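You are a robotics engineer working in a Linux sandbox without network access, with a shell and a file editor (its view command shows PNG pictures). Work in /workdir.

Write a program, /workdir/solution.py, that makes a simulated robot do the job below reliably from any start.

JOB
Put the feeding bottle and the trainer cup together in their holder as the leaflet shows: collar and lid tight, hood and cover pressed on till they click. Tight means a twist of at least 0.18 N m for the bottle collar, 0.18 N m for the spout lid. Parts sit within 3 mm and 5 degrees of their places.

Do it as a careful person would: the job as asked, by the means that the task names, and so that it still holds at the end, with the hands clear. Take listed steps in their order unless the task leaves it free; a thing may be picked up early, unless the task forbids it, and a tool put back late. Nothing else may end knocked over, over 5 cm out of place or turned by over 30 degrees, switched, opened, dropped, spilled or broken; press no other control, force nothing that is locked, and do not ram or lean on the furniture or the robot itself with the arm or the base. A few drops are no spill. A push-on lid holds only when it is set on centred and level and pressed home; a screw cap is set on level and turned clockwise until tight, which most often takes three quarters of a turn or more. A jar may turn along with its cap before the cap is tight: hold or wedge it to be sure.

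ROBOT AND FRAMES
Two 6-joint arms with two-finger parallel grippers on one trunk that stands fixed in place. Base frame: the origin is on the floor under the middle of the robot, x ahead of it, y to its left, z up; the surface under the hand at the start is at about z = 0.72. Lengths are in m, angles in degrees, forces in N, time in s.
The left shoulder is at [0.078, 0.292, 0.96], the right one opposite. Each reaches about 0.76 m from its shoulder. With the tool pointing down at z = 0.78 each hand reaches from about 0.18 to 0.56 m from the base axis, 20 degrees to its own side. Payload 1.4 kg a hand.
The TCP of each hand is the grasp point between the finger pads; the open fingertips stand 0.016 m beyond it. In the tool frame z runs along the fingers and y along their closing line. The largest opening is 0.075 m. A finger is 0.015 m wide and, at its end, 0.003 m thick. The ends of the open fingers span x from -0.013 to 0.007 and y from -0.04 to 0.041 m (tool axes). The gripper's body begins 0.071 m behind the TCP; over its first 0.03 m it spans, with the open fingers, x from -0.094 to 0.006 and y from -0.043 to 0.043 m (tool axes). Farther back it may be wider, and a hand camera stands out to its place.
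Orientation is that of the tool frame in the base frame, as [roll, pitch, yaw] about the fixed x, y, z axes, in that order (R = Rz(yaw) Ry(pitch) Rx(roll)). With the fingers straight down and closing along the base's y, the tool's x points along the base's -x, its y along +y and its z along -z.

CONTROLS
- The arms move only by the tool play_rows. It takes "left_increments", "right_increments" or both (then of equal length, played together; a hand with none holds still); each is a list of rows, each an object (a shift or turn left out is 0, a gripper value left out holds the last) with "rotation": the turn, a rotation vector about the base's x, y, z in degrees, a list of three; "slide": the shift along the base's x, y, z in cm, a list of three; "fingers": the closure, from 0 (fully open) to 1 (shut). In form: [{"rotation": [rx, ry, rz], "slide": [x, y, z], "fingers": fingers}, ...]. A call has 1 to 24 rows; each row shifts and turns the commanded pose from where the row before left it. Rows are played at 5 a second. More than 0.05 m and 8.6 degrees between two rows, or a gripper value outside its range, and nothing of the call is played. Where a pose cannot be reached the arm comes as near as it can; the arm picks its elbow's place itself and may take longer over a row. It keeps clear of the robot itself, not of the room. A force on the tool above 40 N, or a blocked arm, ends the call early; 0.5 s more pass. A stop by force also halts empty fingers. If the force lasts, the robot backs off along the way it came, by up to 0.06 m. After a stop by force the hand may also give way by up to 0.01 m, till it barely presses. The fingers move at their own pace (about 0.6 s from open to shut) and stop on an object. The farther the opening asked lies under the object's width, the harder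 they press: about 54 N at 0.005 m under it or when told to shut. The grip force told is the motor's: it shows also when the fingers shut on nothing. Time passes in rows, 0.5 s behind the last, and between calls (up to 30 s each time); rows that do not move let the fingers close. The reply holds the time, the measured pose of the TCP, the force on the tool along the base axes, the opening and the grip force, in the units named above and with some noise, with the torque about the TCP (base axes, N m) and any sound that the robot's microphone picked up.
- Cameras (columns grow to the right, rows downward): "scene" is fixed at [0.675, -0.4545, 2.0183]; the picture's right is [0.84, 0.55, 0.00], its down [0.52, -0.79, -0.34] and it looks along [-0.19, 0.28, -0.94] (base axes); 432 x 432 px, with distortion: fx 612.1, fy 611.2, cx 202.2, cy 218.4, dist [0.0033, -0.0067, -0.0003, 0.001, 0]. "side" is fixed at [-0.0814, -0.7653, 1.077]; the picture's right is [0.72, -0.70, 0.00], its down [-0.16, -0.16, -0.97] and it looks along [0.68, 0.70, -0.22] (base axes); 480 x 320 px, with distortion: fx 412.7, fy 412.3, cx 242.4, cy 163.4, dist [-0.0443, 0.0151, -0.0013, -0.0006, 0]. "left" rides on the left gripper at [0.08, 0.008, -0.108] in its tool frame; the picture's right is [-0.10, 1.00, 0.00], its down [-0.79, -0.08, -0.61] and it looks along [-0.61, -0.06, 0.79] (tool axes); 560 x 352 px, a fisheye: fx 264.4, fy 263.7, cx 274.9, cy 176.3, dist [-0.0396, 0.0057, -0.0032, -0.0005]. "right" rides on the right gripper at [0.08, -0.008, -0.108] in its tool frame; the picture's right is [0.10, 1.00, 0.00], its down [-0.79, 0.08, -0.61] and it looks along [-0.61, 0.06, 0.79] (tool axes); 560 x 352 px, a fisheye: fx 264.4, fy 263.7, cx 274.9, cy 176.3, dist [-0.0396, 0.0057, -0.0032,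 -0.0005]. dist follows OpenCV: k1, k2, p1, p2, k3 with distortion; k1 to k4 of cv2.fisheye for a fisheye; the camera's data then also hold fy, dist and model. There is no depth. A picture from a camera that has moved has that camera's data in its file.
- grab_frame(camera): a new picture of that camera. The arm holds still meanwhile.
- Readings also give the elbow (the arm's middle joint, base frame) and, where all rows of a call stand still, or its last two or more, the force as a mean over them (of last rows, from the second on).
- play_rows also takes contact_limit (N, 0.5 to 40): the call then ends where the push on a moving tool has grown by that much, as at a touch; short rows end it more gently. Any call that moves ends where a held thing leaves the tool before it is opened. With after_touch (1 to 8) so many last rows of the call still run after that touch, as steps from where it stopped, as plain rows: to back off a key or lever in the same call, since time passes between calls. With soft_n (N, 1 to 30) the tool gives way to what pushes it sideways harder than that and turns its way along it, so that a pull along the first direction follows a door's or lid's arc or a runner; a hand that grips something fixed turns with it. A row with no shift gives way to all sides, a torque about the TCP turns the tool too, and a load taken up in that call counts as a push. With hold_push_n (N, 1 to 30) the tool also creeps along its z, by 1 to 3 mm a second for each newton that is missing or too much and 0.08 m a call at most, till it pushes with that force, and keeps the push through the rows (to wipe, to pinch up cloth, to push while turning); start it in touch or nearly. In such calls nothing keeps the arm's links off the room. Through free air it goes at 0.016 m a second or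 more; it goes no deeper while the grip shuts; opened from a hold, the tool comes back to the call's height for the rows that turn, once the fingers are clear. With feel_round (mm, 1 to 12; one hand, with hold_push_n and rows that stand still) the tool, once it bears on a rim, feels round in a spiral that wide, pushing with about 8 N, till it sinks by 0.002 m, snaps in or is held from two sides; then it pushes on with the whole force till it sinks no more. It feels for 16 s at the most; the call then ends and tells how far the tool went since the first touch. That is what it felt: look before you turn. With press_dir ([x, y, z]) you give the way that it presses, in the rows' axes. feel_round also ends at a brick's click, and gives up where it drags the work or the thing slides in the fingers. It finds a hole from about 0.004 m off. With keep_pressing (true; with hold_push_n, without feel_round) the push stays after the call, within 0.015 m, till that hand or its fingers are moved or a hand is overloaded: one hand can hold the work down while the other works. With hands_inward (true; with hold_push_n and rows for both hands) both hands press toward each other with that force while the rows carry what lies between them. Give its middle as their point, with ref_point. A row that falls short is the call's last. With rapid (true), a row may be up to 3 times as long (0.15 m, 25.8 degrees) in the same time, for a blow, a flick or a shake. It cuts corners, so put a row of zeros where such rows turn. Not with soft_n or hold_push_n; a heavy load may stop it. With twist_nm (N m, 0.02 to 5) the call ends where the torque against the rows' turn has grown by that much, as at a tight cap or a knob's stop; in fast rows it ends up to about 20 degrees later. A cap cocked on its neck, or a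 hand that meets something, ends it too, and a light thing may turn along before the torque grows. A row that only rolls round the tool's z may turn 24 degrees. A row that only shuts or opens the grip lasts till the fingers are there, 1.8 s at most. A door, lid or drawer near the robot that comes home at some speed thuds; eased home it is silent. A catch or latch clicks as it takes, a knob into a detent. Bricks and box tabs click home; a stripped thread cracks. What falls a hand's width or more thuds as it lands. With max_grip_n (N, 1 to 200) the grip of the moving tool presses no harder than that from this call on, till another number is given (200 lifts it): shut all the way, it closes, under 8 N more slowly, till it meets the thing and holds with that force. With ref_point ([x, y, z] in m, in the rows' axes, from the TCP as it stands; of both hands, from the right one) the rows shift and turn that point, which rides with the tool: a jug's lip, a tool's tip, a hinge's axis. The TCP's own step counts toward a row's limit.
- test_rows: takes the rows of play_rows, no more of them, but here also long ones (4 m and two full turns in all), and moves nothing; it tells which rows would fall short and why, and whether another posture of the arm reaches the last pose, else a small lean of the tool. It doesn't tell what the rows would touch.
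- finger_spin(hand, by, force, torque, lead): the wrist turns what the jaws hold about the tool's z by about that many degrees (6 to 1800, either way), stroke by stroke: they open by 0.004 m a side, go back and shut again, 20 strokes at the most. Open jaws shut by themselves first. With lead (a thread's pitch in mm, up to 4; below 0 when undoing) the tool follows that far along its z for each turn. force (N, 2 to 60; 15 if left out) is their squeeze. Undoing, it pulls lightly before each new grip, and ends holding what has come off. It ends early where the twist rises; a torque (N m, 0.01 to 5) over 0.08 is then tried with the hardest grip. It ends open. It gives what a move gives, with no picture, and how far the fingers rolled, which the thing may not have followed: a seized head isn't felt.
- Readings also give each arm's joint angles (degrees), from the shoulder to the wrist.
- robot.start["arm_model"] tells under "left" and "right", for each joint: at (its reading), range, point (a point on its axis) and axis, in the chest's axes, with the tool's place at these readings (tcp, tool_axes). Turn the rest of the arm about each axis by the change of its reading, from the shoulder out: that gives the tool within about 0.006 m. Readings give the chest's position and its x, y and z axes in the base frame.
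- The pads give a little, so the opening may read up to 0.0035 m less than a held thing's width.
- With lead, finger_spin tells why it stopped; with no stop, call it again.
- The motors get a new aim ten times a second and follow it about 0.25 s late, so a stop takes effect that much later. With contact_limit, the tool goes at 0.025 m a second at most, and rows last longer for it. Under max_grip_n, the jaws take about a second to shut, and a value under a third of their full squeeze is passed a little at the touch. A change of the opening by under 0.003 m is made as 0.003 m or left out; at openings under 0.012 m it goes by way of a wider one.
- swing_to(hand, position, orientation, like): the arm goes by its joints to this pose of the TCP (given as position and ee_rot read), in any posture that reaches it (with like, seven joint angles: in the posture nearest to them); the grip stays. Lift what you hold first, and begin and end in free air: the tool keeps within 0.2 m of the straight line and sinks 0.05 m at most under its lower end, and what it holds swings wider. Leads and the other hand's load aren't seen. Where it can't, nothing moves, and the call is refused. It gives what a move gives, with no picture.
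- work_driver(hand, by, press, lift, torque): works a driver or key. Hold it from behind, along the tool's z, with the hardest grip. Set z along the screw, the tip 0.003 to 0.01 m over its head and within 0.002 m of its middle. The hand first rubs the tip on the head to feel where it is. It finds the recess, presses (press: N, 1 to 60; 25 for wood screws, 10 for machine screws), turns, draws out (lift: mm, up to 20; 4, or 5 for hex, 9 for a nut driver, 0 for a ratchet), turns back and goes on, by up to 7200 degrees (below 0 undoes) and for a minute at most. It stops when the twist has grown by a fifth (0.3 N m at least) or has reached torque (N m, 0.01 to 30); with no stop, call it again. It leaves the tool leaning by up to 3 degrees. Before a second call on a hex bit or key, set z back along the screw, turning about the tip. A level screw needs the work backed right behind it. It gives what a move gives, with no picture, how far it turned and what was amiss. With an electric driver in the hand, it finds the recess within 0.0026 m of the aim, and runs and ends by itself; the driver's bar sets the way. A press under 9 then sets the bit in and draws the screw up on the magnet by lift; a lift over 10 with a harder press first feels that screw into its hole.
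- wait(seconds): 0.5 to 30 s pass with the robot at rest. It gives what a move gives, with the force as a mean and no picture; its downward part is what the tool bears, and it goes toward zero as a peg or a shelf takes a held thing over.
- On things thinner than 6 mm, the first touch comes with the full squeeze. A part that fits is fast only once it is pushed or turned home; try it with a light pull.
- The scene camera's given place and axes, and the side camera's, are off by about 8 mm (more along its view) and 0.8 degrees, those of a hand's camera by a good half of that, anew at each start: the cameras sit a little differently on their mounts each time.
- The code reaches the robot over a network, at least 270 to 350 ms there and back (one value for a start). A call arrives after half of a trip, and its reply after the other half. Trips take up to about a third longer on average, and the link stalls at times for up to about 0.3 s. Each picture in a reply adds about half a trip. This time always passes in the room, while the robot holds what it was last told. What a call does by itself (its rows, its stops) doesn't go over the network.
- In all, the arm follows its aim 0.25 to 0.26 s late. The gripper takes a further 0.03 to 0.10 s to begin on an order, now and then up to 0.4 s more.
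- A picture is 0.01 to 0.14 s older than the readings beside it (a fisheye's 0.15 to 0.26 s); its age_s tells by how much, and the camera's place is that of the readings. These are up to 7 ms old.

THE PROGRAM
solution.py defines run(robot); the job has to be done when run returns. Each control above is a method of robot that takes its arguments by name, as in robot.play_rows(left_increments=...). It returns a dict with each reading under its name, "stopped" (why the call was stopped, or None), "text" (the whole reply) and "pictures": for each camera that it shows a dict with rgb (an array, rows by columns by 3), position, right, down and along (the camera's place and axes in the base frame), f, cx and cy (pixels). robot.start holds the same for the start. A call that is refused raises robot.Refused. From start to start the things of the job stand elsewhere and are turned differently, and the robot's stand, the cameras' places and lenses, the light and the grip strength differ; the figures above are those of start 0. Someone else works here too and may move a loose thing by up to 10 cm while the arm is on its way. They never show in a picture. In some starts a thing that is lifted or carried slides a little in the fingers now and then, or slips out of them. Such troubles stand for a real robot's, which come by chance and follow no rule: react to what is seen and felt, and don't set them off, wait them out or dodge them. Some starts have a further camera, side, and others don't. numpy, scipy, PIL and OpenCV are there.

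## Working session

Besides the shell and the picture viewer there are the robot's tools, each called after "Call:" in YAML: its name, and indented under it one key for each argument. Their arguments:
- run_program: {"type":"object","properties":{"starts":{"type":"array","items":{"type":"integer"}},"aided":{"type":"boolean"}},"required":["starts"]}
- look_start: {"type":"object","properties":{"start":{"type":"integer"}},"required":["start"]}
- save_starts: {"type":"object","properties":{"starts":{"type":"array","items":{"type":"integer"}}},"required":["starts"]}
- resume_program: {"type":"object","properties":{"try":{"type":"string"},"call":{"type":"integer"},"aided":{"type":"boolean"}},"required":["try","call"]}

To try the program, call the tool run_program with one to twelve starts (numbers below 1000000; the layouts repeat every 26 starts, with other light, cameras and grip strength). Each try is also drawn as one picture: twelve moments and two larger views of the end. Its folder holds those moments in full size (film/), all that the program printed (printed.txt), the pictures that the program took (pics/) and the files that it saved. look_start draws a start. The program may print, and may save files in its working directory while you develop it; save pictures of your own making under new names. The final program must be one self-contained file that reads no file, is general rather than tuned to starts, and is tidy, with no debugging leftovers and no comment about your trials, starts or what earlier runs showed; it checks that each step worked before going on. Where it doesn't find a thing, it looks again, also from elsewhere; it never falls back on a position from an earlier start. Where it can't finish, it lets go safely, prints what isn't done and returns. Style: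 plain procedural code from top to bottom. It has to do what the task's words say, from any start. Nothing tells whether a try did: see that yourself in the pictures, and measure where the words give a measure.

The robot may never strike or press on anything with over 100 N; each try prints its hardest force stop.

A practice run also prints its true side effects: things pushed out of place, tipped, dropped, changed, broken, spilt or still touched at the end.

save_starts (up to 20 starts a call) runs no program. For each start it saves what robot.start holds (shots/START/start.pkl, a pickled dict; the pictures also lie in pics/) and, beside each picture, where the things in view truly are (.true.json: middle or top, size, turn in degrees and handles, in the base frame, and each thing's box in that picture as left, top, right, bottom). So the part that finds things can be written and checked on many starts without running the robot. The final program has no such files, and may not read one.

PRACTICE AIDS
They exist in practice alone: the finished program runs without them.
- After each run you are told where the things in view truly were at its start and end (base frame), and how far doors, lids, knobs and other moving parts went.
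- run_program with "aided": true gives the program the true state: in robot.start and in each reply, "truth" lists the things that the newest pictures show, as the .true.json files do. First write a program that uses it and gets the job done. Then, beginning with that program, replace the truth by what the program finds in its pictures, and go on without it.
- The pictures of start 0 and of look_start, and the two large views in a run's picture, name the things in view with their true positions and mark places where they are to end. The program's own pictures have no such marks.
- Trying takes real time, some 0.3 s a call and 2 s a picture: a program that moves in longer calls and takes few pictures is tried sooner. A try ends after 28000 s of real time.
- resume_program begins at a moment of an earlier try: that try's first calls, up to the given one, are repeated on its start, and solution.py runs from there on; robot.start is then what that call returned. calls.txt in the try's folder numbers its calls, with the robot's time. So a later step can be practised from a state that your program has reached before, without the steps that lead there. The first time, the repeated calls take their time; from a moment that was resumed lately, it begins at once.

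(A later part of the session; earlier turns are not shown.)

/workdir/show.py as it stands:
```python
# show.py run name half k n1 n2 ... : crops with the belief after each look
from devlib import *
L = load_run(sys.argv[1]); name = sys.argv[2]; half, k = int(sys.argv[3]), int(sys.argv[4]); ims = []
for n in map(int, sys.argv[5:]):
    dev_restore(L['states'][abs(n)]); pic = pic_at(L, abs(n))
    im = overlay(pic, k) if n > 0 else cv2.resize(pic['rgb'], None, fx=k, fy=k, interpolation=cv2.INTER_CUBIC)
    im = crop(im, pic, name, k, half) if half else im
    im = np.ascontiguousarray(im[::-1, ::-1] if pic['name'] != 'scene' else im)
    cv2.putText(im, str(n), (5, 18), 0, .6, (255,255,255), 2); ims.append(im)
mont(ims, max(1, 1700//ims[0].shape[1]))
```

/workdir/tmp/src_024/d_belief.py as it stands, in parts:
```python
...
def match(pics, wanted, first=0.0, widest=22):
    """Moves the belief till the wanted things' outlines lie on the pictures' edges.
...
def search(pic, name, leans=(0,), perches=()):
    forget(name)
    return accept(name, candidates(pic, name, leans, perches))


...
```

```bash
cd /workdir; awk '/#55[0-9] bring cover/{p=1} p' runs/024_start7/printed.txt | cut -c1-200 | sed 's/| .\?lid true.*//' | head -32; echo; awk '/bring cover/{p=1} p' runs/024_start25/printed.txt | cut -c1-200 | sed 's/| .\?lid true.*//' | grep -v "fit.* ?\?lid" | head -75
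```

```text
== #553 bring cover
cover right 22 yaw -0 cost 2.0
== #553 take_hold cover right 18
  #554 t937 r 13x cmd[ 192.1  132.3 -165.7] rot[ -3.7  -2.8 -42.5] mv[ 185.4  129.8 -162.2] F[-5.4 -2.4  0.4] Tz0.04 op74.8 g0   
  #555 t938 r 3x cmd[0. 0. 0.] rot[0. 0. 0.] mv[0.1 0.  0.1] F[-2.2 -1.4  0.8] Tz0.03 op74.8 g0 {'max_grip_n': 200}  
 #556 fit r cover true[  18.  -222.    -0.5] yaw-74.0 tilt0 err[-1.   1.4  1.1] lean0.1 
  #557 t940 r 1x cmd[ 0.1  2.7 -0.3] rot[-0.1 -0.2 -0. ] mv[ 0.7  3.1 -0.3] F[-2.4 -1.6 -0.5] Tz0.04 op74.8 g0   
  #558 t942 r 7x cmd[ -7.2  -1.5 -43.7] rot[-0.3  0.9 -0.1] mv[ -0.6   0.  -39.1] F[0.8 0.5 1. ] Tz0.02 op74.8 g0   
 #559 fit r cover true[  18.  -222.    -0.5] yaw-74.0 tilt0 err[-1.5  1.7  1.3] lean0.3 
  #560 t944 r 2x cmd[ 6.4  1.9 -3.4] rot[ 0.  -0.8  0. ] mv[ 1.5  1.5 -7.7] F[-0.7 -0.7  0.7] Tz0.02 op74.8 g0   
  #561 t946 r 1x cmd[-8.3 -2.2 -0.8] rot[0.2 1.5 0.5] mv[-2.6 -1.2 -1.2] F[ 0.7 -0.3 -1.8] Tz-0.07 op74.8 g0   
  #562 t947 r 1x cmd[5.1 1.5 5.4] rot[-0.2 -1.5  0.1] mv[0.5 0.5 0. ] F[ 3.   0.3 -0.3] Tz-0.01 op74.8 g0   
 #563 fit r cover true[  18.  -222.    -0.5] yaw-74.0 tilt0 err[-1.7  2.   1.3] lean0.3 
  #564 t951 r 3x cmd[0. 0. 0.] rot[0. 0. 0.] mv[-1.4 -0.6 -1.6] F[-0.5 -0.3  0.7] Tz0.04 op49.3 g15 {'max_grip_n': 18}  
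 #565 fit r lid true[  0.  -51.   76.5] yaw2.0 tilt0 err[-1.7  0.7  0.3] lean0.1 | 
NOTE slide cover 1 0.93 0.93 [-4.   0.5  4.7  0.1 -2.4 -0. ]
 #565 fit r cover true[  18.  -222.    -0.5] yaw-74.0 tilt0 err[ 3.7  1.5 -1.9] lean3.7 | 
  #566 t954 r 3x cmd[ 3.4  0.8 25.9] rot[ 0.1 -0.6 -0. ] mv[-0.7  0.2 18.7] F[ 3.2  0.7 -2.3] Tz-0.01 op49.3 g15   
 #567 fit r lid true[  0.  -51.   76.5] yaw2.0 tilt0 err[-1.6  0.7  0.2] lean0.2 | 
 #567 fit r cover true[  17.  -223.    17.5] yaw-74.0 tilt0 err[ 2.   2.4 -1.1] lean6.8 | 
== #567 put_down cover right
  #568 t957 r 3x cmd[-1.9 -0.4 71.1] rot[-0.1  0.   0. ] mv[ 0.  -0.5 71.3] F[-0.6 -1.2 -1.7] Tz0.03 op49.3 g14   
  #569 t962 r 20x cmd[  0.7  37.9 -10.6] rot[  0.4  20.7 119.7] mv[ 4.8 36.4  3.2] F[-8.9 -3.4 -1.3] Tz-0.06 op49.3 g14   
  #570 t964 r 3x cmd[ -2.3  -2.5 -71. ] rot[-0.6 -0.1  0.1] mv[  1.    0.9 -67.1] F[4.1 1.1 0. ] Tz-0.04 op49.3 g14   
  #571 t965 r 4x cmd[ -0.9   0.8 -20.2] rot[ 0.4  0.1 -0. ] mv[ -0.7   0.6 -19.2] F[-1.1 -0.5  0.7] Tz0.00 op49.3 g15   
  #572 t967 r 3x cmd[0. 0. 0.] rot[0. 0. 0.] mv[-1.8 -0.7 -2.6] F[-0.2  0.2  0.3] Tz0.00 op74.2 g0 {'max_grip_n': 200}  
  #573 t969 r 6x cmd[ 4.8  1.5 75.1] rot[ 0.4 -1.4  0. ] mv[-0.8 -0.9 57.3] F[ 1.2 -0.1 -2.5] Tz-0.04 op74.2 g0   
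== #573 locate cover
  #574 t971 r 4x cmd[-3.  -2.  85.9] rot[ 0.4 -2.1 -0.9] mv[-1.7 -0.1 85.4] F[ 3.6  1.2 -0.3] Tz0.03 op74.2 g0   
  #575 t976 r 22x cmd[-76.   72.8  52.1] rot[  -4.1  -12.9 -119.9] mv[-73.1  73.   59.7] F[4.2 2.3 2. ] Tz0.06 op74.2 g0   
 #576 fit r lid true[  0.  -51.   76.5] yaw2.0 tilt0 err[-1.   0.7  0.3] lean0.1 | 
 #576 fit r cover true[  18.  -181.    -0.5] yaw46.0 tilt0 err[ 0.2  0.4 -1.2] lean0.2 

== #529 bring cover
cover right 22 yaw 18 cost 2.8
== #529 take_hold cover right 18
  #530 t896 r 10x cmd[ -40.4 -184.6  -33.4] rot[ -3.8   3.7 -41.5] mv[ -39.3 -181.4  -25.3] F[ 3.3  1.7 -0.2] Tz0.07 op74.9 g0   
  #531 t898 r 3x cmd[ -6.5   1.  -71.3] rot[-0.5  1.5  0.3] mv[ -3.7  -0.8 -64.1] F[-0.1  0.5  1.1] Tz0.05 op74.9 g0   
  #532 t899 r 3x cmd[0. 0. 0.] rot[0. 0. 0.] mv[-0.1  0.   0. ] F[ 0.5  0.3 -0.1] Tz-0.02 op74.9 g0 {'max_grip_n': 200}  
 #533 fit r cover true[ -39.  -235.    -0.5] yaw-90.0 tilt0 err[1.9 0.  0.2] lean1.1 
  #534 t902 r 7x cmd[ -1.4   0.5 -39.4] rot[-0.1 -0.1 -0.1] mv[ -0.3   0.6 -40. ] F[-1.4 -0.5  1.3] Tz0.05 op74.9 g0   
 #535 fit r cover true[ -39.  -235.    -0.5] yaw-90.0 tilt0 err[1.8 0.  0.2] lean1.0 
  #536 t905 r 2x cmd[-0.6  3.5 -7.3] rot[ 0.7 -0.1  0.7] mv[-0.4  1.2 -7.6] F[-1.3 -1.   1.1] Tz0.04 op74.9 g0   
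 #537 fit r cover true[ -39.  -235.    -0.5] yaw-90.0 tilt0 err[ 1.7 -0.1  0.1] lean1.0 
  #538 t909 r 3x cmd[0. 0. 0.] rot[0. 0. 0.] mv[-0.2  0.4 -0.8] F[1.1 0.3 0.7] Tz0.06 op49.7 g15 {'max_grip_n': 18}  
NOTE slide cover 1 0.93 0.93 [-4.4  0.2  4.2  0.1 -2.  -0. ]
 #539 fit r cover true[ -39.  -235.    -0.5] yaw-90.0 tilt0 err[ 7.1  1.9 -2.5] lean2.6 | 
  #540 t912 r 3x cmd[ 9.3  2.1 31.6] rot[ 0.4 -1.9 -0. ] mv[ 3.6  1.  21.6] F[-0.2 -0.6 -1.3] Tz0.04 op49.3 g15   
 #541 fit r cover true[ -36.  -234.    20.5] yaw-90.0 tilt1 err[ 4.8  1.  -2. ] lean8.1 | 
== #541 set_on cover right 135
  #542 t915 r 6x cmd[  1.1   0.1 134.5] rot[ 0.1 -0.6 -0. ] mv[  2.    0.2 133.8] F[-1.3 -1.2 -1.8] Tz0.00 op49.3 g14   
  #543 t918 r 9x cmd[ 31.8 176.9 -10.6] rot[-3.9  9.3 -3.1] mv[ 34.1 177.2   0.5] F[-6.7 -5.1 -1.7] Tz0.04 op49.3 g15   
  #544 t919 r 1x cmd[ -1.4  -0.9 -15.2] rot[-0.3  0.2 -0.2] mv[  0.1  -0.5 -12.3] F[-0.6 -0.9 -0.1] Tz0.02 op49.3 g15   
  #545 t923 l 12x cmd[  26.7 -284.3  -56.4] rot[-10.8  -6.4 -12.8] mv[  27.6 -285.4  -49.9] F[-0.2  0.7  0.7] Tz-0.01 op74.9 g0   
NOTE slide cover 2 0.74 0.74 [ 3.6 -0.9 -3.4 -0.4  6.4  0.1]
 #547 fit rl cover true[  0.  -55.  140.5] yaw-93.0 tilt8 err[ 1.2 -0.9 -0.4] lean7.1 | 
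  #548 t927 r 2x cmd[2.1 4.2 1.1] rot[ 2.3 -8.2  0.2] mv[  0.7   3.  -11.6] F[2.4 1.9 1.3] Tz-0.04 op52.2 g21   
  #549 t928 r 2x cmd[ -2.4  -1.4 -24.3] rot[-1.   1.3  0.5] mv[-0.1  0.7 -9.8] F[-1.4 -1.   2.9] Tz0.03 op52.6 g22   
 #551 fit rl cover true[  1.  -52.  119.5] yaw-93.0 tilt1 err[0.4 0.4 0.9] lean1.1 | 
  #552 t932 r 2x cmd[ 0.3 -1.  -8.5] rot[1.5 0.4 0.3] mv[ -1.1   0.2 -10. ] F[0.7 0.4 1.6] Tz-0.04 op52.6 g22   
 #554 fit rl cover true[ -2.  -50.  110.5] yaw-92.0 tilt0 err[ 1.   0.1 -0.1] lean0.6 | 
  #555 t936 r 1x cmd[ 3.4 -0.4  8.4] rot[ 1.1 -1.3 -0.2] mv[ 0.8 -0.5 -2.6] F[ 1.1  1.2 -1.1] Tz-0.02 op52.6 g22   
  #556 t936 r 1x cmd[ 0.9 -0.1  3.5] rot[ 0.3 -0.4 -0.4] mv[ 0.8 -1.1  0.3] F[2.9 2.7 0.5] Tz0.02 op52.6 g22   
  #557 t938 r 1x cmd[1.6 1.5 5.1] rot[ 0.3 -0.1 -0.1] mv[-0.1  0.3  1.7] F[-0.8  0.  -1.1] Tz0.04 op52.6 g22   
  #558 t940 r 5x cmd[ -4.2  -3.1 -25.3] rot[-1.   1.5 -0. ] mv[ 1.2  0.9 -6.4] F[0.8 0.9 2. ] Tz0.03 op52.6 g22   
 #560 fit rl cover true[  1.  -50.  103.5] yaw-92.0 tilt1 err[0.6 0.  0. ] lean0.3 | 
dip -3.0 0.4
  #561 t944 r 3x cmd[ 0.5 -1.3 -3. ] rot[-0.  -0.4 -0.2] mv[ 0.7 -1.  -2.6] F[-0.9  0.6  0.5] Tz0.02 op52.6 g20   
 #563 fit rl cover true[  2.  -51.  100.5] yaw-92.0 tilt3 err[0.5 0.1 0.3] lean2.5 | 
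down [0.1 0.3 2.4]
== #563 press_home cover right
  #564 t948 r 3x cmd[0. 0. 0.] rot[0. 0. 0.] mv[ 0.1 -0.2 -0.2] F[-0.6 -0.4  2. ] Tz0.02 op52.2 g29 {'max_grip_n': 30}  
  #565 t949 r 3x cmd[-13.8  -8.8 -19.5] rot[-2.3  3.7  0.1] mv[-0.4  0.7 -1.4] F[1.  1.2 8.4] Tz0.02 op52.2 g29   
  #566 t951 r 3x cmd[-13.8  -8.9 -16. ] rot[-2.4  3.8  0.5] mv[-1.4 -0.8 -1.1] F[ 0.2  0.  10. ] Tz-0.03 op52.2 g29   
  #567 t952 r 3x cmd[-14.9 -11.6 -16. ] rot[-2.8  3.4 -0.1] mv[-1.  -1.  -1.8] F[-0.5  0.  17.2] Tz-0.03 op52.2 g29   {'heard': 'snap'}
== #567 release cover right
  #568 t954 r 4x cmd[43.1 31.1 57.9] rot[  7.8 -11.4  -0.2] mv[0.9 1.4 2.4] F[-2.4 -2.3  1.4] Tz0.00 op52.2 g29   
  #569 t956 r 3x cmd[0. 0. 0.] rot[0. 0. 0.] mv[ 0.5 -0.4  0.3] F[-0.5 -0.5 -0.5] Tz0.03 op74.2 g0 {'max_grip_n': 200}  
  #570 t958 r 5x cmd[ 2.7  1.9 55.8] rot[ 0.9 -1.3  0. ] mv[ 0.9  0.1 44.3] F[-0.2 -0.7 -2.1] Tz-0.02 op74.2 g0   
 #572 fit rl cover true[  0.  -51.   98.5] yaw-92.0 tilt0 err[ 0.6 -0.1  0.2] lean0.9 
rest [ 0.2 -1.8  1.2]
  #573 t961 r 1x cmd[ 0.5  0.4 11.8] rot[ 0.2 -0.3 -0. ] mv[ 2.5  1.7 12.7] F[-0.5  0.2 -1.4] Tz0.00 op74.2 g0   
  #574 t964 r 14x cmd[-121.3 -297.6   46.7] rot[ 0.9  1.5 27.3] mv[-117.4 -297.7   58.2] F[2.  0.6 0.5] Tz-0.07 op74.2 g0   
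  #575 t966 r 1x cmd[ 2.3 -0.2 -5.2] rot[-0.7  0.2  0.4] mv[-1.1  1.  -3.1] F[-1.3  0.7 -0.6] Tz0.04 op74.2 g0   
  #576 t968 l 5x cmd[-5.6 25.2 24.4] rot[ 5.9  7.1 29.9] mv[-6.5 26.  20.6] F[-2.7  2.2 -2.1] Tz-0.05 op74.9 g0   
 #577 fit l cover true[  0.  -51.   98.5] yaw-92.0 tilt0 err[ 0.4 -0.7 -0.4] lean0.5 
  #578 t972 l 11x cmd[-25.8 258.1  27.7] rot[  3.7   3.  -17.4] mv[-24.  257.2  26.1] F[ 1.6 -0.4 -0.1] Tz0.03 op74.9 g0   
  #579 t975 r 11x cmd[ 25.4 252.  -26.4] rot[  0.4  -3.1 -17.7] mv[ 19.6 247.3 -30. ] F[-1.7 -2.2 -0.7] Tz0.07 op74.2 g0   
 #580 fit r cover true[  0.  -51.   98.5] yaw-92.0 tilt0 err[ 0.5 -0.6 -0.3] lean0.7 
NOTE final ['vent', 'teat'] [] -4.2
Traceback (most recent call last):
  File "solution.py", line 1778, in run
    _run(spy)
    ~~~~^^^^^
  File "solution.py", line 1661, in run
    to_do = to_do or look_over()
                     ~~~~~~~~~^^
  File "solution.py", line 1650, in look_over
    return amiss + ["ring"] * (abs(handles_off()) > 4)
                   ~~~~~~~~~^~~~~~~~~~~~~~~~~~~~~~~~~~
TypeError: can't multiply sequence by non-int of type 'numpy.bool'
                                                                                                                                                                                                        
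```

```bash
cd /workdir; python3 show.py 024_start25 cover 65 3 537 -539 539 541 -546 546 -547 547
```

```text
(no output)
```

View /workdir/tmp/a.png

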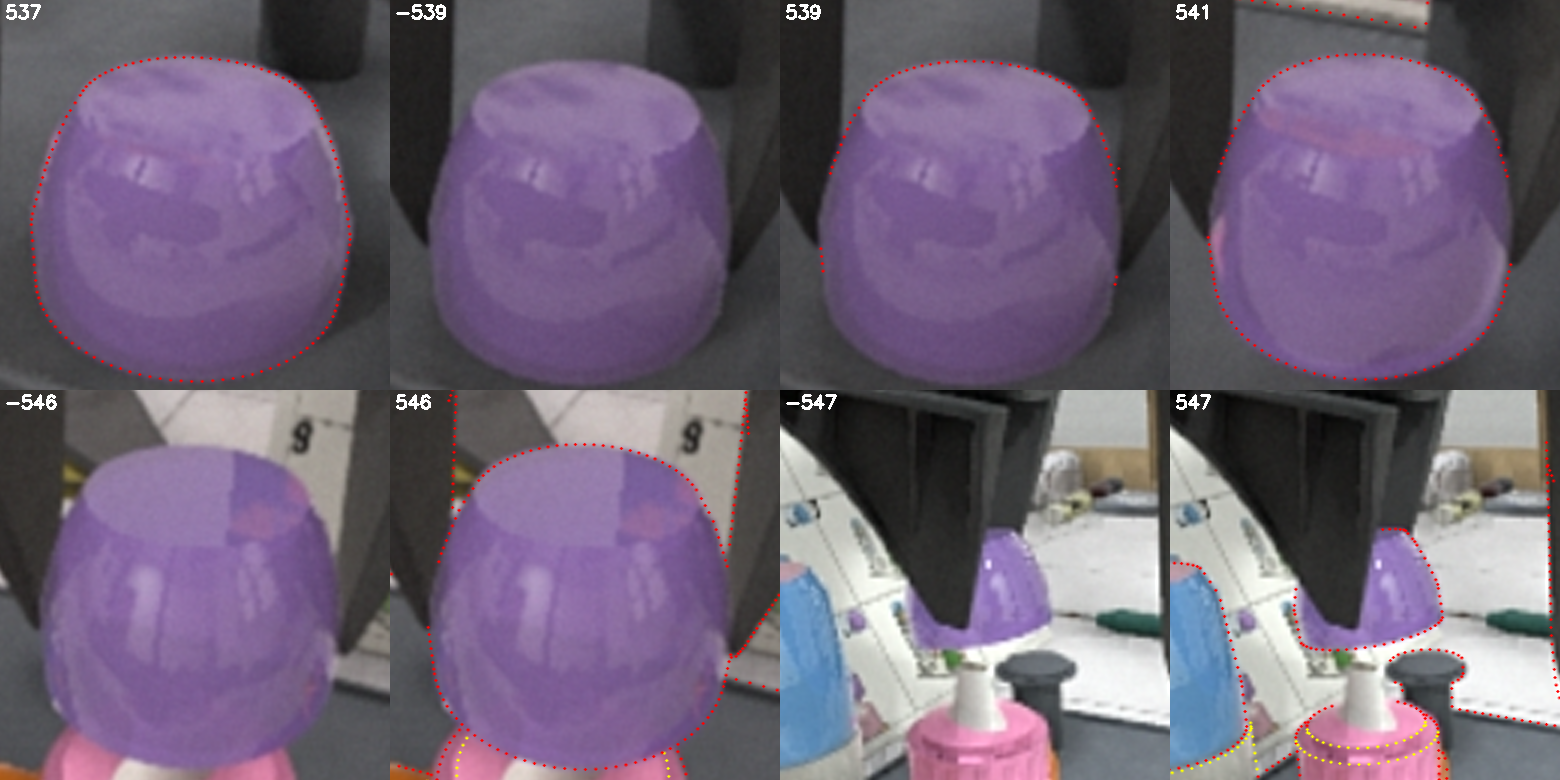

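```bash
cd /workdir; cat > t22.py <<'E'
# per part: opening while held (first, at hover, last) and true tilt at the hover
import sys, glob, re
from collections import defaultdict
R = defaultdict(list)
for d in sorted(glob.glob(f'/workdir/runs/{sys.argv[1]}*'), key=lambda d: int(d.split('start')[1])):
    cur = None; op = None; first = None
    for l in open(d + '/printed.txt'):
        m = re.search(r' op([\d.]+) g(\d+)', l)
        if m and cur and l.split()[2] == cur[1]: op = float(m[1])
        m = re.match(r'== #\d+ set_on (\w+) (\w)', l)
        if m: cur = (m[1], m[2]); first = None
        m = re.search(r'fit \w\w \??(\w+) true.*?tilt(\d+) err\[(.*?)\] lean([\d.]+)', l)
        if m and cur and m[1] == cur[0] and first is None:
            first = 1; e = max(abs(float(x)) for x in m[3].split())
            R[cur[0]].append(f"{op:.1f}/t{m[2]}/e{e:.1f}")
for k, v in R.items(): print(k, *v)
E
python3 t22.py 024;  awk '/bring cover/{p=1} p' runs/024_start12/printed.txt | cut -c1-200 | sed 's/| .\?lid true.*//' | grep -v "fit.* ?\?lid" | head -60
```

```text
bottle 50.9/t1/e0.6 50.5/t0/e0.6 50.3/t0/e0.6 51.0/t1/e1.2 51.2/t1/e1.1 51.1/t0/e0.6 50.2/t0/e0.6 49.9/t0/e1.0 51.2/t0/e0.7 50.4/t1/e0.7 51.0/t1/e0.5 50.8/t0/e0.2
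vent 15.8/t2/e0.9 15.7/t2/e0.7 15.8/t1/e1.1 15.6/t1/e1.1 15.8/t4/e0.7 15.4/t2/e1.0 15.5/t0/e1.1 15.9/t1/e0.5 15.4/t2/e0.4 15.6/t2/e0.9 15.6/t1/e1.0 15.8/t1/e0.6
teat 25.1/t1/e0.7 25.2/t1/e0.6 25.1/t2/e1.0 25.2/t3/e0.7 24.8/t0/e0.9 23.4/t2/e0.7 23.4/t1/e0.9 25.2/t0/e0.9 23.2/t1/e0.9 25.2/t2/e0.7 23.2/t2/e0.6 25.2/t1/e0.7
collar 48.2/t0/e0.9 47.6/t1/e0.7 47.7/t1/e0.8 47.9/t0/e1.1 47.9/t0/e0.8 47.9/t0/e1.0 46.7/t0/e0.8 47.6/t1/e0.6 48.2/t1/e0.7 48.2/t1/e1.1 48.2/t1/e0.4 48.2/t1/e0.9
hood 44.5/t5/e1.2 44.4/t7/e1.1 44.7/t4/e1.0 43.5/t5/e1.2 44.4/t4/e1.0 43.9/t6/e1.8 43.2/t7/e1.9 43.9/t5/e1.0 44.2/t7/e0.7 44.4/t5/e1.2 45.4/t5/e1.6 43.6/t6/e1.0
cup 55.2/t0/e1.4 55.4/t0/e0.8 54.5/t0/e1.5 53.7/t0/e0.4 54.1/t0/e0.7 55.5/t0/e0.3 54.1/t0/e1.2 54.3/t0/e0.4 55.4/t0/e0.2 55.2/t0/e0.3 55.4/t1/e0.4 53.6/t0/e0.3
ring 56.2/t1/e0.9 56.0/t1/e0.5 56.1/t0/e1.0 56.1/t1/e0.5 56.1/t0/e1.0 54.3/t0/e1.4 56.2/t0/e1.2 56.2/t0/e0.5 54.3/t0/e1.1 56.2/t0/e0.2 54.6/t0/e0.6 56.2/t0/e0.5
lid 55.4/t0/e0.9 55.4/t0/e0.6 55.0/t0/e0.6 55.1/t0/e0.8 54.1/t0/e0.4 55.3/t1/e0.9 54.2/t0/e1.0 55.1/t0/e0.2 55.2/t0/e0.6 53.5/t0/e0.8 55.2/t1/e0.6 53.6/t0/e0.7
cover 51.0/t7/e1.4 49.6/t8/e0.6 51.3/t4/e1.1 50.2/t8/e0.3 50.5/t7/e1.9 50.7/t7/e0.7 51.2/t7/e0.4 49.6/t6/e1.3 50.4/t6/e1.0 50.6/t5/e1.2 49.3/t8/e1.2
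== #623 bring cover
cover right 22 yaw 34 cost 3.7
== #623 take_hold cover right 18
  #624 t1017 r 1x cmd[ 0.4 -0.6  9.7] rot[-0.1 -0.3  0. ] mv[ 1.   0.6 10.7] F[ 1.4  0.9 -0.7] Tz0.02 op74.8 g0   
  #625 t1020 r 9x cmd[ -29.3 -187.8   -7.7] rot[-4.2 -1.6 28.9] mv[ -28.6 -187.    -1. ] F[ 4.3  0.6 -0.8] Tz-0.03 op74.8 g0   
  #626 t1022 r 4x cmd[  -4.3    0.8 -109.5] rot[-1.   1.6  0.1] mv[ -0.4   1.2 -97.5] F[ 1.1 -0.1  0.9] Tz0.00 op74.8 g0   
  #627 t1023 r 3x cmd[0. 0. 0.] rot[0. 0. 0.] mv[-0.2  0.1 -0.1] F[0.5 0.6 0.8] Tz-0.02 op74.8 g0 {'max_grip_n': 200}  
 #628 fit r cover true[ -36.  -231.    -0.5] yaw-90.0 tilt0 err[-2.   0.8  0.4] lean1.0 
  #629 t1026 r 7x cmd[ -1.7  -1.7 -40.9] rot[ 0.4  0.4 -0. ] mv[ -0.9  -1.6 -40.6] F[1.1 0.  1.6] Tz-0.01 op74.8 g0   
 #630 fit r cover true[ -36.  -231.    -0.5] yaw-90.0 tilt0 err[-2.1  0.6  0.4] lean1.0 
  #631 t1028 r 2x cmd[ 0.1 -0.5 -8.3] rot[0.3 0.1 0. ] mv[ -2.7  -0.2 -10. ] F[-1.3  0.2  1.9] Tz-0.03 op74.8 g0   
  #632 t1029 r 1x cmd[ 2.  -2.1  1.3] rot[-0.7 -0.5 -0.3] mv[ 1.5 -1.6  0.4] F[-1.2  0.2  1.7] Tz-0.01 op74.8 g0   
  #633 t1030 r 1x cmd[0.  3.4 0.3] rot[ 0.3 -0.1  0.1] mv[0.8 2.1 0.3] F[-1.5 -0.3  0.7] Tz0.03 op74.8 g0   
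  #634 t1032 r 1x cmd[ 1.2 -2.9  0.5] rot[-0.2 -0.2 -0.4] mv[ 1.4 -2.4  0.4] F[0.1 0.2 1.1] Tz-0.03 op74.8 g0   
 #635 fit r cover true[ -36.  -231.    -0.5] yaw-90.0 tilt0 err[-2.1  0.5  0.4] lean1.0 
  #636 t1035 r 3x cmd[0. 0. 0.] rot[0. 0. 0.] mv[1.7 0.3 0.2] F[-0.3  1.4  0.6] Tz-0.06 op51.3 g15 {'max_grip_n': 18}  
 #637 fit r cover true[ -35.  -232.    -0.5] yaw-90.0 tilt0 err[ 1.8  3.1 -2.2] lean1.3 | 
  #638 t1038 r 3x cmd[10.4  2.  33. ] rot[ 0.4 -2.1  0. ] mv[ 2.4  0.5 20.9] F[-0.5  0.4 -1.6] Tz0.00 op51.3 g15   
 #639 fit r cover true[ -33.  -232.    18.5] yaw-90.0 tilt0 err[-0.8  1.5 -0.6] lean4.8 | 
== #639 set_on cover right 150
  #640 t1041 r 6x cmd[  0.2   0.4 134.4] rot[ 0.2 -0.4  0. ] mv[  1.2  -0.2 133.3] F[ 0.9 -0.5 -0.6] Tz0.01 op51.3 g15   
  #641 t1044 r 8x cmd[ 22.8 189.2 -14.1] rot[-2.4  5.8 11.1] mv[ 27.8 188.4  -1.5] F[-4.7 -3.  -2.5] Tz0.02 op51.3 g15   
  #642 t1045 r 1x cmd[ -1.7  -0.5 -14.5] rot[-0.4  0.3  0.4] mv[ 0.2  0.7 -9.8] F[-2.3 -2.2  0.4] Tz0.01 op51.3 g15   
  #643 t1049 l 15x cmd[  54.4 -326.9  -98.2] rot[-16.5 -20.1   5.8] mv[  55.7 -328.3  -94. ] F[-1.7  1.1  2.5] Tz-0.05 op74.5 g0   
 #645 fit rl cover true[ -1.  -54.  140.5] yaw-79.0 tilt4 err[-0.2  1.1  0.4] lean4.3 | 
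  #646 t1053 r 2x cmd[0.8 1.7 5.4] rot[ 4.6 -4.2  0.5] mv[ -1.7   0.  -10.6] F[-1.6 -1.5 -0.2] Tz-0.09 op53.4 g20   
  #647 t1054 r 2x cmd[ -2.2   2.6 -10.8] rot[ 0.3  0.1 -0.3] mv[-1.3  2.6 -8.7] F[2.9 1.2 0.2] Tz0.01 op53.7 g21   
  #648 t1055 r 1x cmd[ 1.6 -3.3 -0.3] rot[-0.1 -0.1 -0.1] mv[ 0.6 -1.7 -1. ] F[ 2.1  1.3 -0.6] Tz-0.04 op53.7 g21   
 #650 fit rl cover true[ -4.  -50.  117.5] yaw-79.0 tilt0 err[-0.2  0.3  0.8] lean0.2 | 
  #651 t1059 r 2x cmd[ -0.9  -3.4 -20.4] rot[-0.9  1.5  0.2] mv[-0.8 -1.3 -7.5] F[-0.5 -0.3  1.9] Tz0.00 op53.7 g21   
  #652 t1060 r 1x cmd[2.1 0.7 4.1] rot[ 0.1 -0.1 -0.2] mv[-0.8 -0.5  0.1] F[-3.7 -2.1 -0.7] Tz-0.05 op53.7 g21   
  #653 t1061 r 1x cmd[ 0.7 -0.3 -0.2] rot[-0.   0.   0.2] mv[ 1.8 -0.4  1.3] F[-3.6 -2.2  0.3] Tz-0.03 op53.7 g21   
 #655 fit rl cover true[ -3.  -51.  113.5] yaw-79.0 tilt0 err[-0.8 -0.3  0.1] lean0.3 | 
  #656 t1064 r 1x cmd[ 3.   0.2 -3. ] rot[-0.  -0.6 -0.3] mv[ 2.1  0.9 -1.5] F[-0.9 -0.9  1.6] Tz-0.02 op53.7 g21   
  #657 t1066 r 1x cmd[-5.3 -2.7 -6.6] rot[-0.5  1.   0.2] mv[-2.4 -3.1 -6.7] F[-4.5 -2.1 -1.3] Tz-0.01 op53.7 g21   
  #658 t1067 r 1x cmd[ 1.8  3.7 10.5] rot[ 0.2 -0.8 -0.6] mv[-0.2  2.2  6.4] F[ 0.9  1.1 -0.4] Tz0.08 op53.7 g20   
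  #659 t1068 r 1x cmd[-0.7 -3.4 -6.9] rot[-0.3  0.2  0.4] mv[ 2.5 -0.9 -0.9] F[2.  1.8 1.5] Tz-0.01 op53.7 g21   
  #660 t1069 r 1x cmd[-1.   2.6  4.2] rot[ 0.2 -0.5  0.1] mv[-1.1  1.4 -0.8] F[-0.3  0.1 -0.1] Tz-0.01 op53.7 g21   
  #661 t1071 r 5x cmd[ -1.3  -1.5 -16. ] rot[-0.4  0.8  0.2] mv[-1.1  0.3 -8.8] F[0.1 0.1 1.5] Tz0.04 op53.7 g20   
 #663 fit rl cover true[ -3.  -53.  100.5] yaw-79.0 tilt0 err[-0.4  0.6  0.6] lean0.7 | 
dip -5.5 0.4
  #664 t1074 r 2x cmd[ 1.9  2.1 10.2] rot[ 1.8 -1.7  0.2] mv[ 1.2 -0.6 -0.1] F[0.5 1.2 0.1] Tz-0.03 op53.7 g20   
 #666 fit rl cover true[ -2.  -52.   99.5] yaw-79.0 tilt0 err[-0.5 -0.4  0.6] lean0.1 | 
down [ 0.2 -0.5  0.4]
== #666 press_home cover right
  #667 t1078 r 3x cmd[0. 0. 0.] rot[0. 0. 0.] mv[-0.2 -0.1  0.1] F[2.  1.4 2.3] Tz-0.04 op53.4 g31 {'max_grip_n': 30}  
  #668 t1079 r 3x cmd[-18.5 -12.3 -28. ] rot[-3.4  5.1 -0.1] mv[-1.5 -0.1 -2. ] F[3.5 2.9 6. ] Tz-0.01 op53.4 g31   
  #669 t1081 r 3x cmd[-19.6 -14.7 -28.8] rot[-3.7  5.1 -0.1] mv[-0.2 -1.  -2.8] F[ 3.2  2.2 12. ] Tz0.02 op53.4 g32   
  #670 t1083 r 3x cmd[-18.3 -11.1 -13.2] rot[-3.3  4.1 -0. ] mv[-2.5 -0.3 -1.9] F[ 0.6  0.3 14.3] Tz-0.03 op53.4 g32   
  #671 t1084 r 3x cmd[-18.2 -14.3 -19.8] rot[-2.9  4.4 -0.4] mv[-1.6 -1.6 -3.5] F[ 3.   2.8 18.6] Tz0.02 op53.4 g31   
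  #672 t1086 r 3x cmd[-22.1 -14.6 -17.2] rot[-3.4  5.   0.2] mv[-1.2 -0.3 -2.3] F[ 0.2  2.2 23.7] Tz0.03 op53.4 g32   
  #673 t1088 r 3x cmd[-23.2 -15.  -14.4] rot[-3.4  5.1  0.1] mv[6.9 4.5 9.4] F[-1.5 -0.1  4.7] Tz0.02 op53.4 g32  stopped in row 3 (right hand): the arm was blocked; the commanded pose is now the meas
Trouble: the right hand was stopped: stopped in row 3 (right hand): the arm was blocked; the commanded pose is now the measured one.
== #673 let_go cover
  #674 t1089 r 4x cmd[0. 0. 0.] rot[0. 0. 0.] mv[0.1 0.  0.4] F[-0.8 -1.1  3.4] Tz-0.04 op53.4 g32   {'stops so far': 1}
== #674 put_down cover right
  #675 t1094 l 14x cmd[-54.7 322.6  99.1] rot[16.8 19.9 -5.8] mv[-56.3 321.4  92.5] F[ 0.4 -0.2 -1.9] Tz0.01 op74.5 g0   {'stops so far': 1}
  #676 t1095 r 3x cmd[ 1.4  0.2 65. ] rot[ 0.4 -0.9 -0. ] mv[-11.   -7.6  30.1] F[-0.4  1.6 -2.6] Tz0.00 op53.4 g32   {'stops so far': 1}
  #677 t1097 r 2x cmd[3.8 3.9 6.2] rot[ 0.8 -1.4  0.1] mv[4.2 4.2 7.9] F[ 6.2  3.3 -0.6] Tz-0.02 op53.4 g32   {'stops so far': 1}
  #678 t1098 r 1x cmd[ 2.6 -0.   5.3] rot[ 0.9 -0.5  0.2] mv[ 1.6 -0.7  4.8] F[ 0.1  0.9 -0.9] Tz-0.01 op53.4 g31   {'stops so far': 1}
```

```bash
cd /workdir; awk '/screw_tight lid/{p=1} p' runs/024_start24/printed.txt | cut -c1-190 | sed 's/yaw[-0-9.]* //g; s/  */ /g' | head -90
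```

```text
== #491 screw_tight lid
turning ('right', 22, np.float64(42.411245957041885), np.float64(107.41124595704188))
== #491 take_hold lid right 200
 #492 t767 l 14x cmd[-29.8 322.9 58.4] rot[ 6.8 14.2 -7.7] mv[-30. 320. 59.8] F[-1.3 -0.5 -1.2] Tz0.06 op74.6 g0 
 #493 t770 r 11x cmd[ 1.4 -3.9 -13.3] rot[-10.2 0.3 62.2] mv[3.6 0.4 9.3] F[-4. -3.8 0.3] Tz-0.03 op75.0 g0 
 #494 t771 r 1x cmd[ 1.4 1.2 11. ] rot[ 0.3 -1.8 -0.1] mv[ -5.6 -2.7 -13.9] F[ 5.2 4.4 -1.4] Tz0.03 op75.0 g0 
 #495 t772 r 1x cmd[ 1.9 -2.2 2.4] rot[ 0.1 0. -1. ] mv[10. 4. 23.5] F[0.7 1.5 0.3] Tz-0.01 op75.0 g0 
 #496 t773 r 1x cmd[-2.5 2.7 0. ] rot[0.1 0. 0.4] mv[ -5.8 -3.1 -14.8] F[4.4 3.2 0.5] Tz0.04 op75.0 g0 
 #497 t775 r 3x cmd[0. 0. 0.] rot[0. 0. 0.] mv[-1.1 -0.6 -1.5] F[3.9 3.7 0.4] Tz0.01 op75.0 g0 {'max_grip_n': 200} 
 #498 fit r ?lid true[ 0. -51. 81.5] tilt0 err[-0.7 0. -0.3] lean0.3 | ?cup true[ 0. -51. 5.] tilt0 err[-0.4 -0.7 0.1] lean0.2 | BAD ['bottle', 'collar', 'cup', 
Trouble: the lid is not where it was.
== #498 let_go lid
 #499 t778 r 4x cmd[ 0.6 0.1 -2.2] rot[-0.1 0.4 0.2] mv[ 5.8 4.9 15.9] F[-4.9 -4.3 -1.4] Tz0.01 op75.0 g0 
 #500 t780 r 3x cmd[0. 0. 0.] rot[0. 0. 0.] mv[1. 0.9 2. ] F[-4.1 -3.4 -2.2] Tz0.00 op75.0 g0 {'max_grip_n': 200} 
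 #501 t781 l 4x cmd[-0.5 -1.1 1.5] rot[ 0.7 -0.1 0.4] mv[-0.2 -0.5 0.3] F[ 0.2 0.6 -0.1] Tz0.00 op74.6 g0 
 #502 t783 l 3x cmd[0. 0. 0.] rot[0. 0. 0.] mv[-0.1 0.1 0. ] F[ 1.6 -0.2 -0.5] Tz0.02 op74.6 g0 {'max_grip_n': 200} 
 #503 t787 r 17x cmd[-118.5 -306.3 66.6] rot[ 3.3 2.6 -65.3] mv[-122.3 -308.2 57.7] F[1.5 1.5 1.1] Tz0.02 op75.0 g0 
 #504 t788 r 1x cmd[-1.5 2.1 -8.9] rot[0.5 2.2 0.3] mv[-1.3 -1.2 -4.7] F[-1.5 1.4 -1.1] Tz0.00 op75.0 g0 
 #505 t789 r 1x cmd[ 0.1 -0.4 -0.4] rot[-0.1 -0.3 0.7] mv[-0.4 -0.1 -2.1] F[1.5 0.8 1. ] Tz-0.06 op75.0 g0 
== #505 screw_tight lid
turning ('right', 22, np.float64(42.415007107557244), np.float64(107.41500710755724))
== #505 take_hold lid right 200
 #506 t794 r 17x cmd[117.6 305.6 -66.5] rot[-0.3 -2.7 65.2] mv[121.8 304.5 -59.4] F[-5.5 -4.8 -0.8] Tz-0.05 op75.0 g0 
 #507 t795 r 1x cmd[ 0.9 -1.5 -2.9] rot[-0.8 -0.3 -0.1] mv[ 3.4 3.5 -0.2] F[1.3 0.6 1.8] Tz0.00 op75.0 g0 
 #508 t796 r 1x cmd[ 0.6 1.6 12.5] rot[ 1. -0.9 -0.7] mv[ -7.8 -5.6 -12.2] F[ 5.2 4.2 -0.1] Tz0.02 op75.0 g0 
 #509 t798 r 3x cmd[0. 0. 0.] rot[0. 0. 0.] mv[1.1 0.6 1.6] F[4.2 3. 0.7] Tz0.01 op75.0 g0 {'max_grip_n': 200} 
 #510 fit r lid true[ 0. -51. 81.5] tilt0 err[-0.3 0.3 -0.3] lean0.3 | cup true[ 0. -51. 5.] tilt0 err[-0.4 -0.6 0.1] lean0.2 | BAD ['bottle', 'collar', 'holder',
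 #511 t801 r 2x cmd[3.3 3.4 7.6] rot[ 1.7 -0.7 -0.3] mv[ 3.9 4. 16.3] F[-4.4 -5.4 -1.2] Tz0.06 op75.0 g0 
 #512 t802 r 2x cmd[ -2.9 -3.7 -19. ] rot[-1.7 2. 0. ] mv[ 0.1 -0.7 -6.3] F[-3. -2.4 0. ] Tz0.02 op75.0 g0 
 #513 t803 r 1x cmd[ 2.1 3.8 16.9] rot[ 1.3 -2.2 0.3] mv[ 0.4 1.3 -0.5] F[ 0.2 1.1 -0.3] Tz0.07 op75.0 g0 
 #514 t804 r 1x cmd[ 0.9 -0.4 2.4] rot[ 0.1 -0.3 -0.1] mv[ 4.6 3.6 10.5] F[-3.5 -3.4 -1.6] Tz0.01 op75.0 g0 
Trouble: the right hand does not get to its place.
== #514 let_go lid
 #515 t806 r 4x cmd[ 7. 5.2 12.1] rot[ 1.7 -1.8 0. ] mv[ -1.4 -1.6 -19.1] F[-6. -6.1 -3.6] Tz0.00 op75.0 g0 
 #516 t807 r 3x cmd[0. 0. 0.] rot[0. 0. 0.] mv[ 3.7 3.2 17.5] F[ 1.4 0.9 -1.3] Tz0.02 op75.0 g0 {'max_grip_n': 200} 
 #517 t809 l 4x cmd[-0.1 -0.1 0.8] rot[0.1 0.1 0. ] mv[-0.1 0.3 0.1] F[-0.3 0.6 -0.3] Tz-0.02 op74.6 g0 
 #518 t810 l 3x cmd[0. 0. 0.] rot[0. 0. 0.] mv[0. 0. 0.] F[-0.2 -1.1 -0.4] Tz-0.01 op74.6 g0 {'max_grip_n': 200} 
 #519 t815 r 17x cmd[-129.7 -312.6 47.2] rot[ 0.7 6.4 -65.1] mv[-128.7 -309.5 62.1] F[3.4 0.7 1. ] Tz-0.03 op75.0 g0 
 #520 t816 r 1x cmd[ -0.7 1.5 -10.2] rot[0.2 2. 0.8] mv[ 0.1 0.7 -4.4] F[ 0.7 -0.4 1.2] Tz0.04 op75.0 g0 
 #521 t817 r 1x cmd[-0.3 -0. -1.4] rot[0.1 0.1 0.1] mv[-1.5 -0.3 -2.9] F[ 0.1 -1. 0.8] Tz0.03 op75.0 g0 
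 #522 t818 r 1x cmd[-0.3 0. -1.6] rot[0.1 0.1 0.1] mv[ 0.3 1. -2.2] F[ 0.5 -0.2 1.4] Tz0.04 op75.0 g0 
 #523 t819 r 1x cmd[-0.5 -0. -1.3] rot[0.1 0.1 0.1] mv[ 0.4 -0.4 -1.7] F[0.7 0.2 0.8] Tz0.00 op75.0 g0 
 #524 t820 r 1x cmd[-0.6 -0. 6.9] rot[ 0.4 -1.7 0. ] mv[-2.3 0.5 2.7] F[-0.1 -0.1 -0.6] Tz0.03 op75.0 g0 
== #524 screw_tight lid
turning ('right', 22, np.float64(42.411062976843496), np.float64(107.4110629768435))
== #524 take_hold lid right 200
 #525 t825 r 16x cmd[120.2 305.8 -71.7] rot[-0.8 -1.8 64.9] mv[124.1 304.1 -61.9] F[-4.7 -3.5 -1. ] Tz-0.04 op75.0 g0 
 #526 t826 r 1x cmd[ 4.6 -2. 12.4] rot[ 0.8 -1.5 -0.4] mv[ -2.4 -2.1 -15.9] F[-2.2 -2.4 -1.4] Tz0.02 op75.0 g0 
 #527 t827 r 1x cmd[0.2 0.4 2.7] rot[ 0.4 -0.1 0. ] mv[ 6.9 5.7 20.2] F[ 2.7 1.3 -1.3] Tz-0.02 op75.0 g0 
 #528 t828 r 1x cmd[ 0.6 -0.4 2.5] rot[ 0.1 -0.2 -0.3] mv[-3.2 -3.9 -4.5] F[ 1.9 0.5 -0.4] Tz0.02 op75.0 g0 
 #529 t830 r 3x cmd[0. 0. 0.] rot[0. 0. 0.] mv[-1. -0.2 -1.6] F[4. 3.5 0.8] Tz0.02 op75.0 g0 {'max_grip_n': 200} 
 #530 fit r lid true[ 0. -51. 81.5] tilt0 err[-0.1 0.6 -0.2] lean0.3 | cup true[ 0. -51. 5.] tilt0 err[-0.5 -0.7 0.1] lean0.2 | BAD ['bottle', 'collar', 'holder']
 #531 t833 r 1x cmd[4. 3.1 7.7] rot[ 1.5 -0.9 -0.7] mv[ 3.9 1.9 11.2] F[3.3 4.2 1.3] Tz0.00 op75.0 g0 
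 #532 t834 r 2x cmd[ -3.7 -3.3 -17. ] rot[-1.7 1.7 0.7] mv[-2.3 -0.7 -4.6] F[-4.1 -4. -0.7] Tz-0.03 op75.0 g0 
 #533 t836 r 2x cmd[ 2.3 -1.1 -2.1] rot[-0.5 -0.4 -0.8] mv[ 0.6 -0.4 -3.2] F[-2.3 -2.9 -0.8] Tz0.04 op75.0 g0 
 #534 t837 r 1x cmd[-0.3 2.1 0.4] rot[0.8 0.1 0.5] mv[ -3.3 -2.3 -18.5] F[4.5 3.4 0.5] Tz-0.01 op75.0 g0 
Trouble: the right hand does not get to its place.
== #534 let_go lid
 #535 t838 r 4x cmd[-1.4 -0. -1.3] rot[-0.4 0. 0. ] mv[0.4 2.2 9.5] F[-6.2 -4.4 -0.8] Tz0.02 op75.0 g0 
 #536 t840 r 3x cmd[0. 0. 0.] rot[0. 0. 0.] mv[1.6 0.1 3.9] F[-3.7 -4. -0.4] Tz0.01 op75.0 g0 {'max_grip_n': 200} 
 #537 t841 l 4x cmd[-0.1 0.3 0.7] rot[ 0.1 -0.2 0.1] mv[-0.1 0.3 0. ] F[-0.1 -0.5 -1.2] Tz0.00 op74.6 g0 
 #538 t843 l 3x cmd[0. 0. 0.] rot[0. 0. 0.] mv[0. 0.1 0.1] F[-0.4 0. -0.7] Tz-0.01 op74.6 g0 {'max_grip_n': 200} 
 #539 t847 r 17x cmd[-122.5 -306. 74.6] rot[ 1.7 2.8 -65. ] mv[-120.7 -302.8 76. ] F[3.4 0.8 1.7] Tz0.04 op75.0 g0 
 #540 t848 r 1x cmd[ -1.3 1. -10.4] rot[0.1 1.8 1. ] mv[-2.5 -0.6 -7.1] F[-1.5 0.1 0.7] Tz0.02 op75.0 g0 
 #541 t849 r 1x cmd[-0.3 -0. -1.4] rot[0.1 0.1 0.1] mv[-0.1 -1. -2. ] F[-1. -0.3 -0.3] Tz-0.08 op75.0 g0 
 #542 t850 r 1x cmd[-0.3 0. -1.4] rot[0.1 0.1 0.1] mv[-0.8 -0.5 -2.5] F[0.5 0.5 1. ] Tz-0.04 op75.0 g0 
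 #543 t851 r 1x cmd[-0.3 0. -1.4] rot[0.1 0.1 0.1] mv[-0.1 0.1 -1.8] F[-0.4 1.3 2.2] Tz-0.07 op75.0 g0 
 #544 t852 r 1x cmd[-0.3 0. -1.4] rot[0.1 0.1 0.1] mv[-0.4 0.7 -1. ] F[-0.3 -0.4 1.1] Tz-0.03 op75.0 g0 
== #544 screw_tight lid
turning ('right', 22, np.float64(42.42238704610417), np.float64(107.42238704610418))
== #544 take_hold lid right 200
 #545 t857 r 16x cmd[121.2 306.2 -60.9] rot[ 0.2 -3.8 64.9] mv[124. 301.6 -61.4] F[-5.6 -4.9 -1.8] Tz-0.03 op75.0 g0 
 #546 t859 r 3x cmd[0. 0. 0.] rot[0. 0. 0.] mv[-2.9 -1.9 -5. ] F[-3.4 -2.8 -1.7] Tz-0.06 op75.0 g0 {'max_grip_n': 200} 
 #547 fit r lid true[ 0. -51. 81.5] tilt0 err[-0.3 -0.1 -0.2] lean0.2 | cup true[ 0. -51. 5.] tilt0 err[-0.5 -1.1 0.1] lean0.2 | 
 #548 t861 r 1x cmd[ 1. -1.6 -1.8] rot[-0.6 0.1 -0.7] mv[1.4 2.1 3.1] F[-0.2 -0.7 0.6] Tz0.00 op75.0 g0 
 #549 t863 r 9x cmd[ 0.6 -1.1 -57.2] rot[-0.7 1.9 0.3] mv[ 2.4 2.1 -52.6] F[-0.3 -0.5 0.6] Tz-0.03 op75.0 g0 
 #550 t864 r 1x cmd[ 2.4 1.6 16.2] rot[ 0.5 -2. -0.4] mv[-0.3 -0.4 -2. ] F[-1.1 0.5 -1. ] Tz0.02 op75.0 g0 
 #551 fit r lid true[ 0. -51. 81.5] tilt0 err[-0.7 -0.4 -0.2] lean0.2 | cup true[ 0. -51. 5.] tilt0 err[-0.6 -0.9 0.1] lean0.2 | 
 #552 t866 r 2x cmd[ 1.4 -1.5 -5.1] rot[ 0.4 0.2 -0.3] mv[-0.2 -1.5 -4.5] F[ 7.2 5.4 -0.7] Tz0.01 op75.0 g0 
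 #553 t868 r 1x cmd[ -2.7 -0.9 -10. ] rot[-0.6 1.4 0. ] mv[-0.9 -0.5 2. ] F[-3.1 -2.4 0.1] Tz-0.02 op75.0 g0 
 #554 t868 r 1x cmd[-0.4 -1.8 -7.5] rot[-0.9 -0.2 -0.1] mv[-0.1 -0.2 -5.3] F[-3.3 -3. 0. ] Tz0.03 op75.0 g0 
 #555 fit r lid true[ 0. -51. 81.5] tilt0 err[-0.8 -0.6 -0.3] lean0.2 | cup true[ 0. -51. 5.] tilt0 err[-0.5 -0.8 0.1] lean0.2 | 
 #556 t871 r 3x cmd[0. 0. 0.] rot[0. 0. 0.] mv[0. 0.1 0.2] F[0.7 1.2 2.8] Tz0.00 op54.8 g60 {'max_grip_n': 200} 
 #557 t874 r 12x cmd[-10.1 -5.9 -4.7] rot[ -2.9 4.5 -64.4] mv[-4. 1.7 0.8] F[4.6 3.7 3. ] Tz0.09 op54.8 g60 
 #558 t876 r 4x cmd[ 7.4 10.6 14.7] rot[ 2.2 -1.8 0.8] mv[-1.1 -0.3 1.9] F[-1.8 -3.1 -1.5] Tz-0.02 op54.8 g60 
 #559 t878 r 3x cmd[0. 0. 0.] rot[0. 0. 0.] mv[0. 0.1 0. ] F[-2.1 -2.7 0.1] Tz-0.01 op74.8 g0 {'max_grip_n': 200} 
 #560 fit r lid true[ -2. -52. 80.5] tilt0 err[-0.5 -0.1 0.2] lean0.3 | cup true[ -2. -52. 5.] tilt0 err[ 0.4 -0.4 0.1] lean0.2 | 
 #561 t882 r 11x cmd[-1. -3.7 -6. ] rot[-0.4 -5.7 64.2] mv[ 0.9 -0.9 0.4] F[-4. -3.3 -0.4] Tz-0.08 op74.8 g0 
 #562 fit r lid true[ -2. -52. 80.5] tilt0 err[-0.3 -0.2 -0. ] lean0.1 | cup true[ -2. -52. 5.] tilt0 err[ 0.1 -0.5 0.1] lean0.2 | 
 #563 t884 r 1x cmd[ 2.2 -2. -0.5] rot[ 0.1 0.6 -0.8] mv[ 3.6 -0.7 1.4] F[-2. -2.4 0.6] Tz0.03 op74.8 g0 
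```

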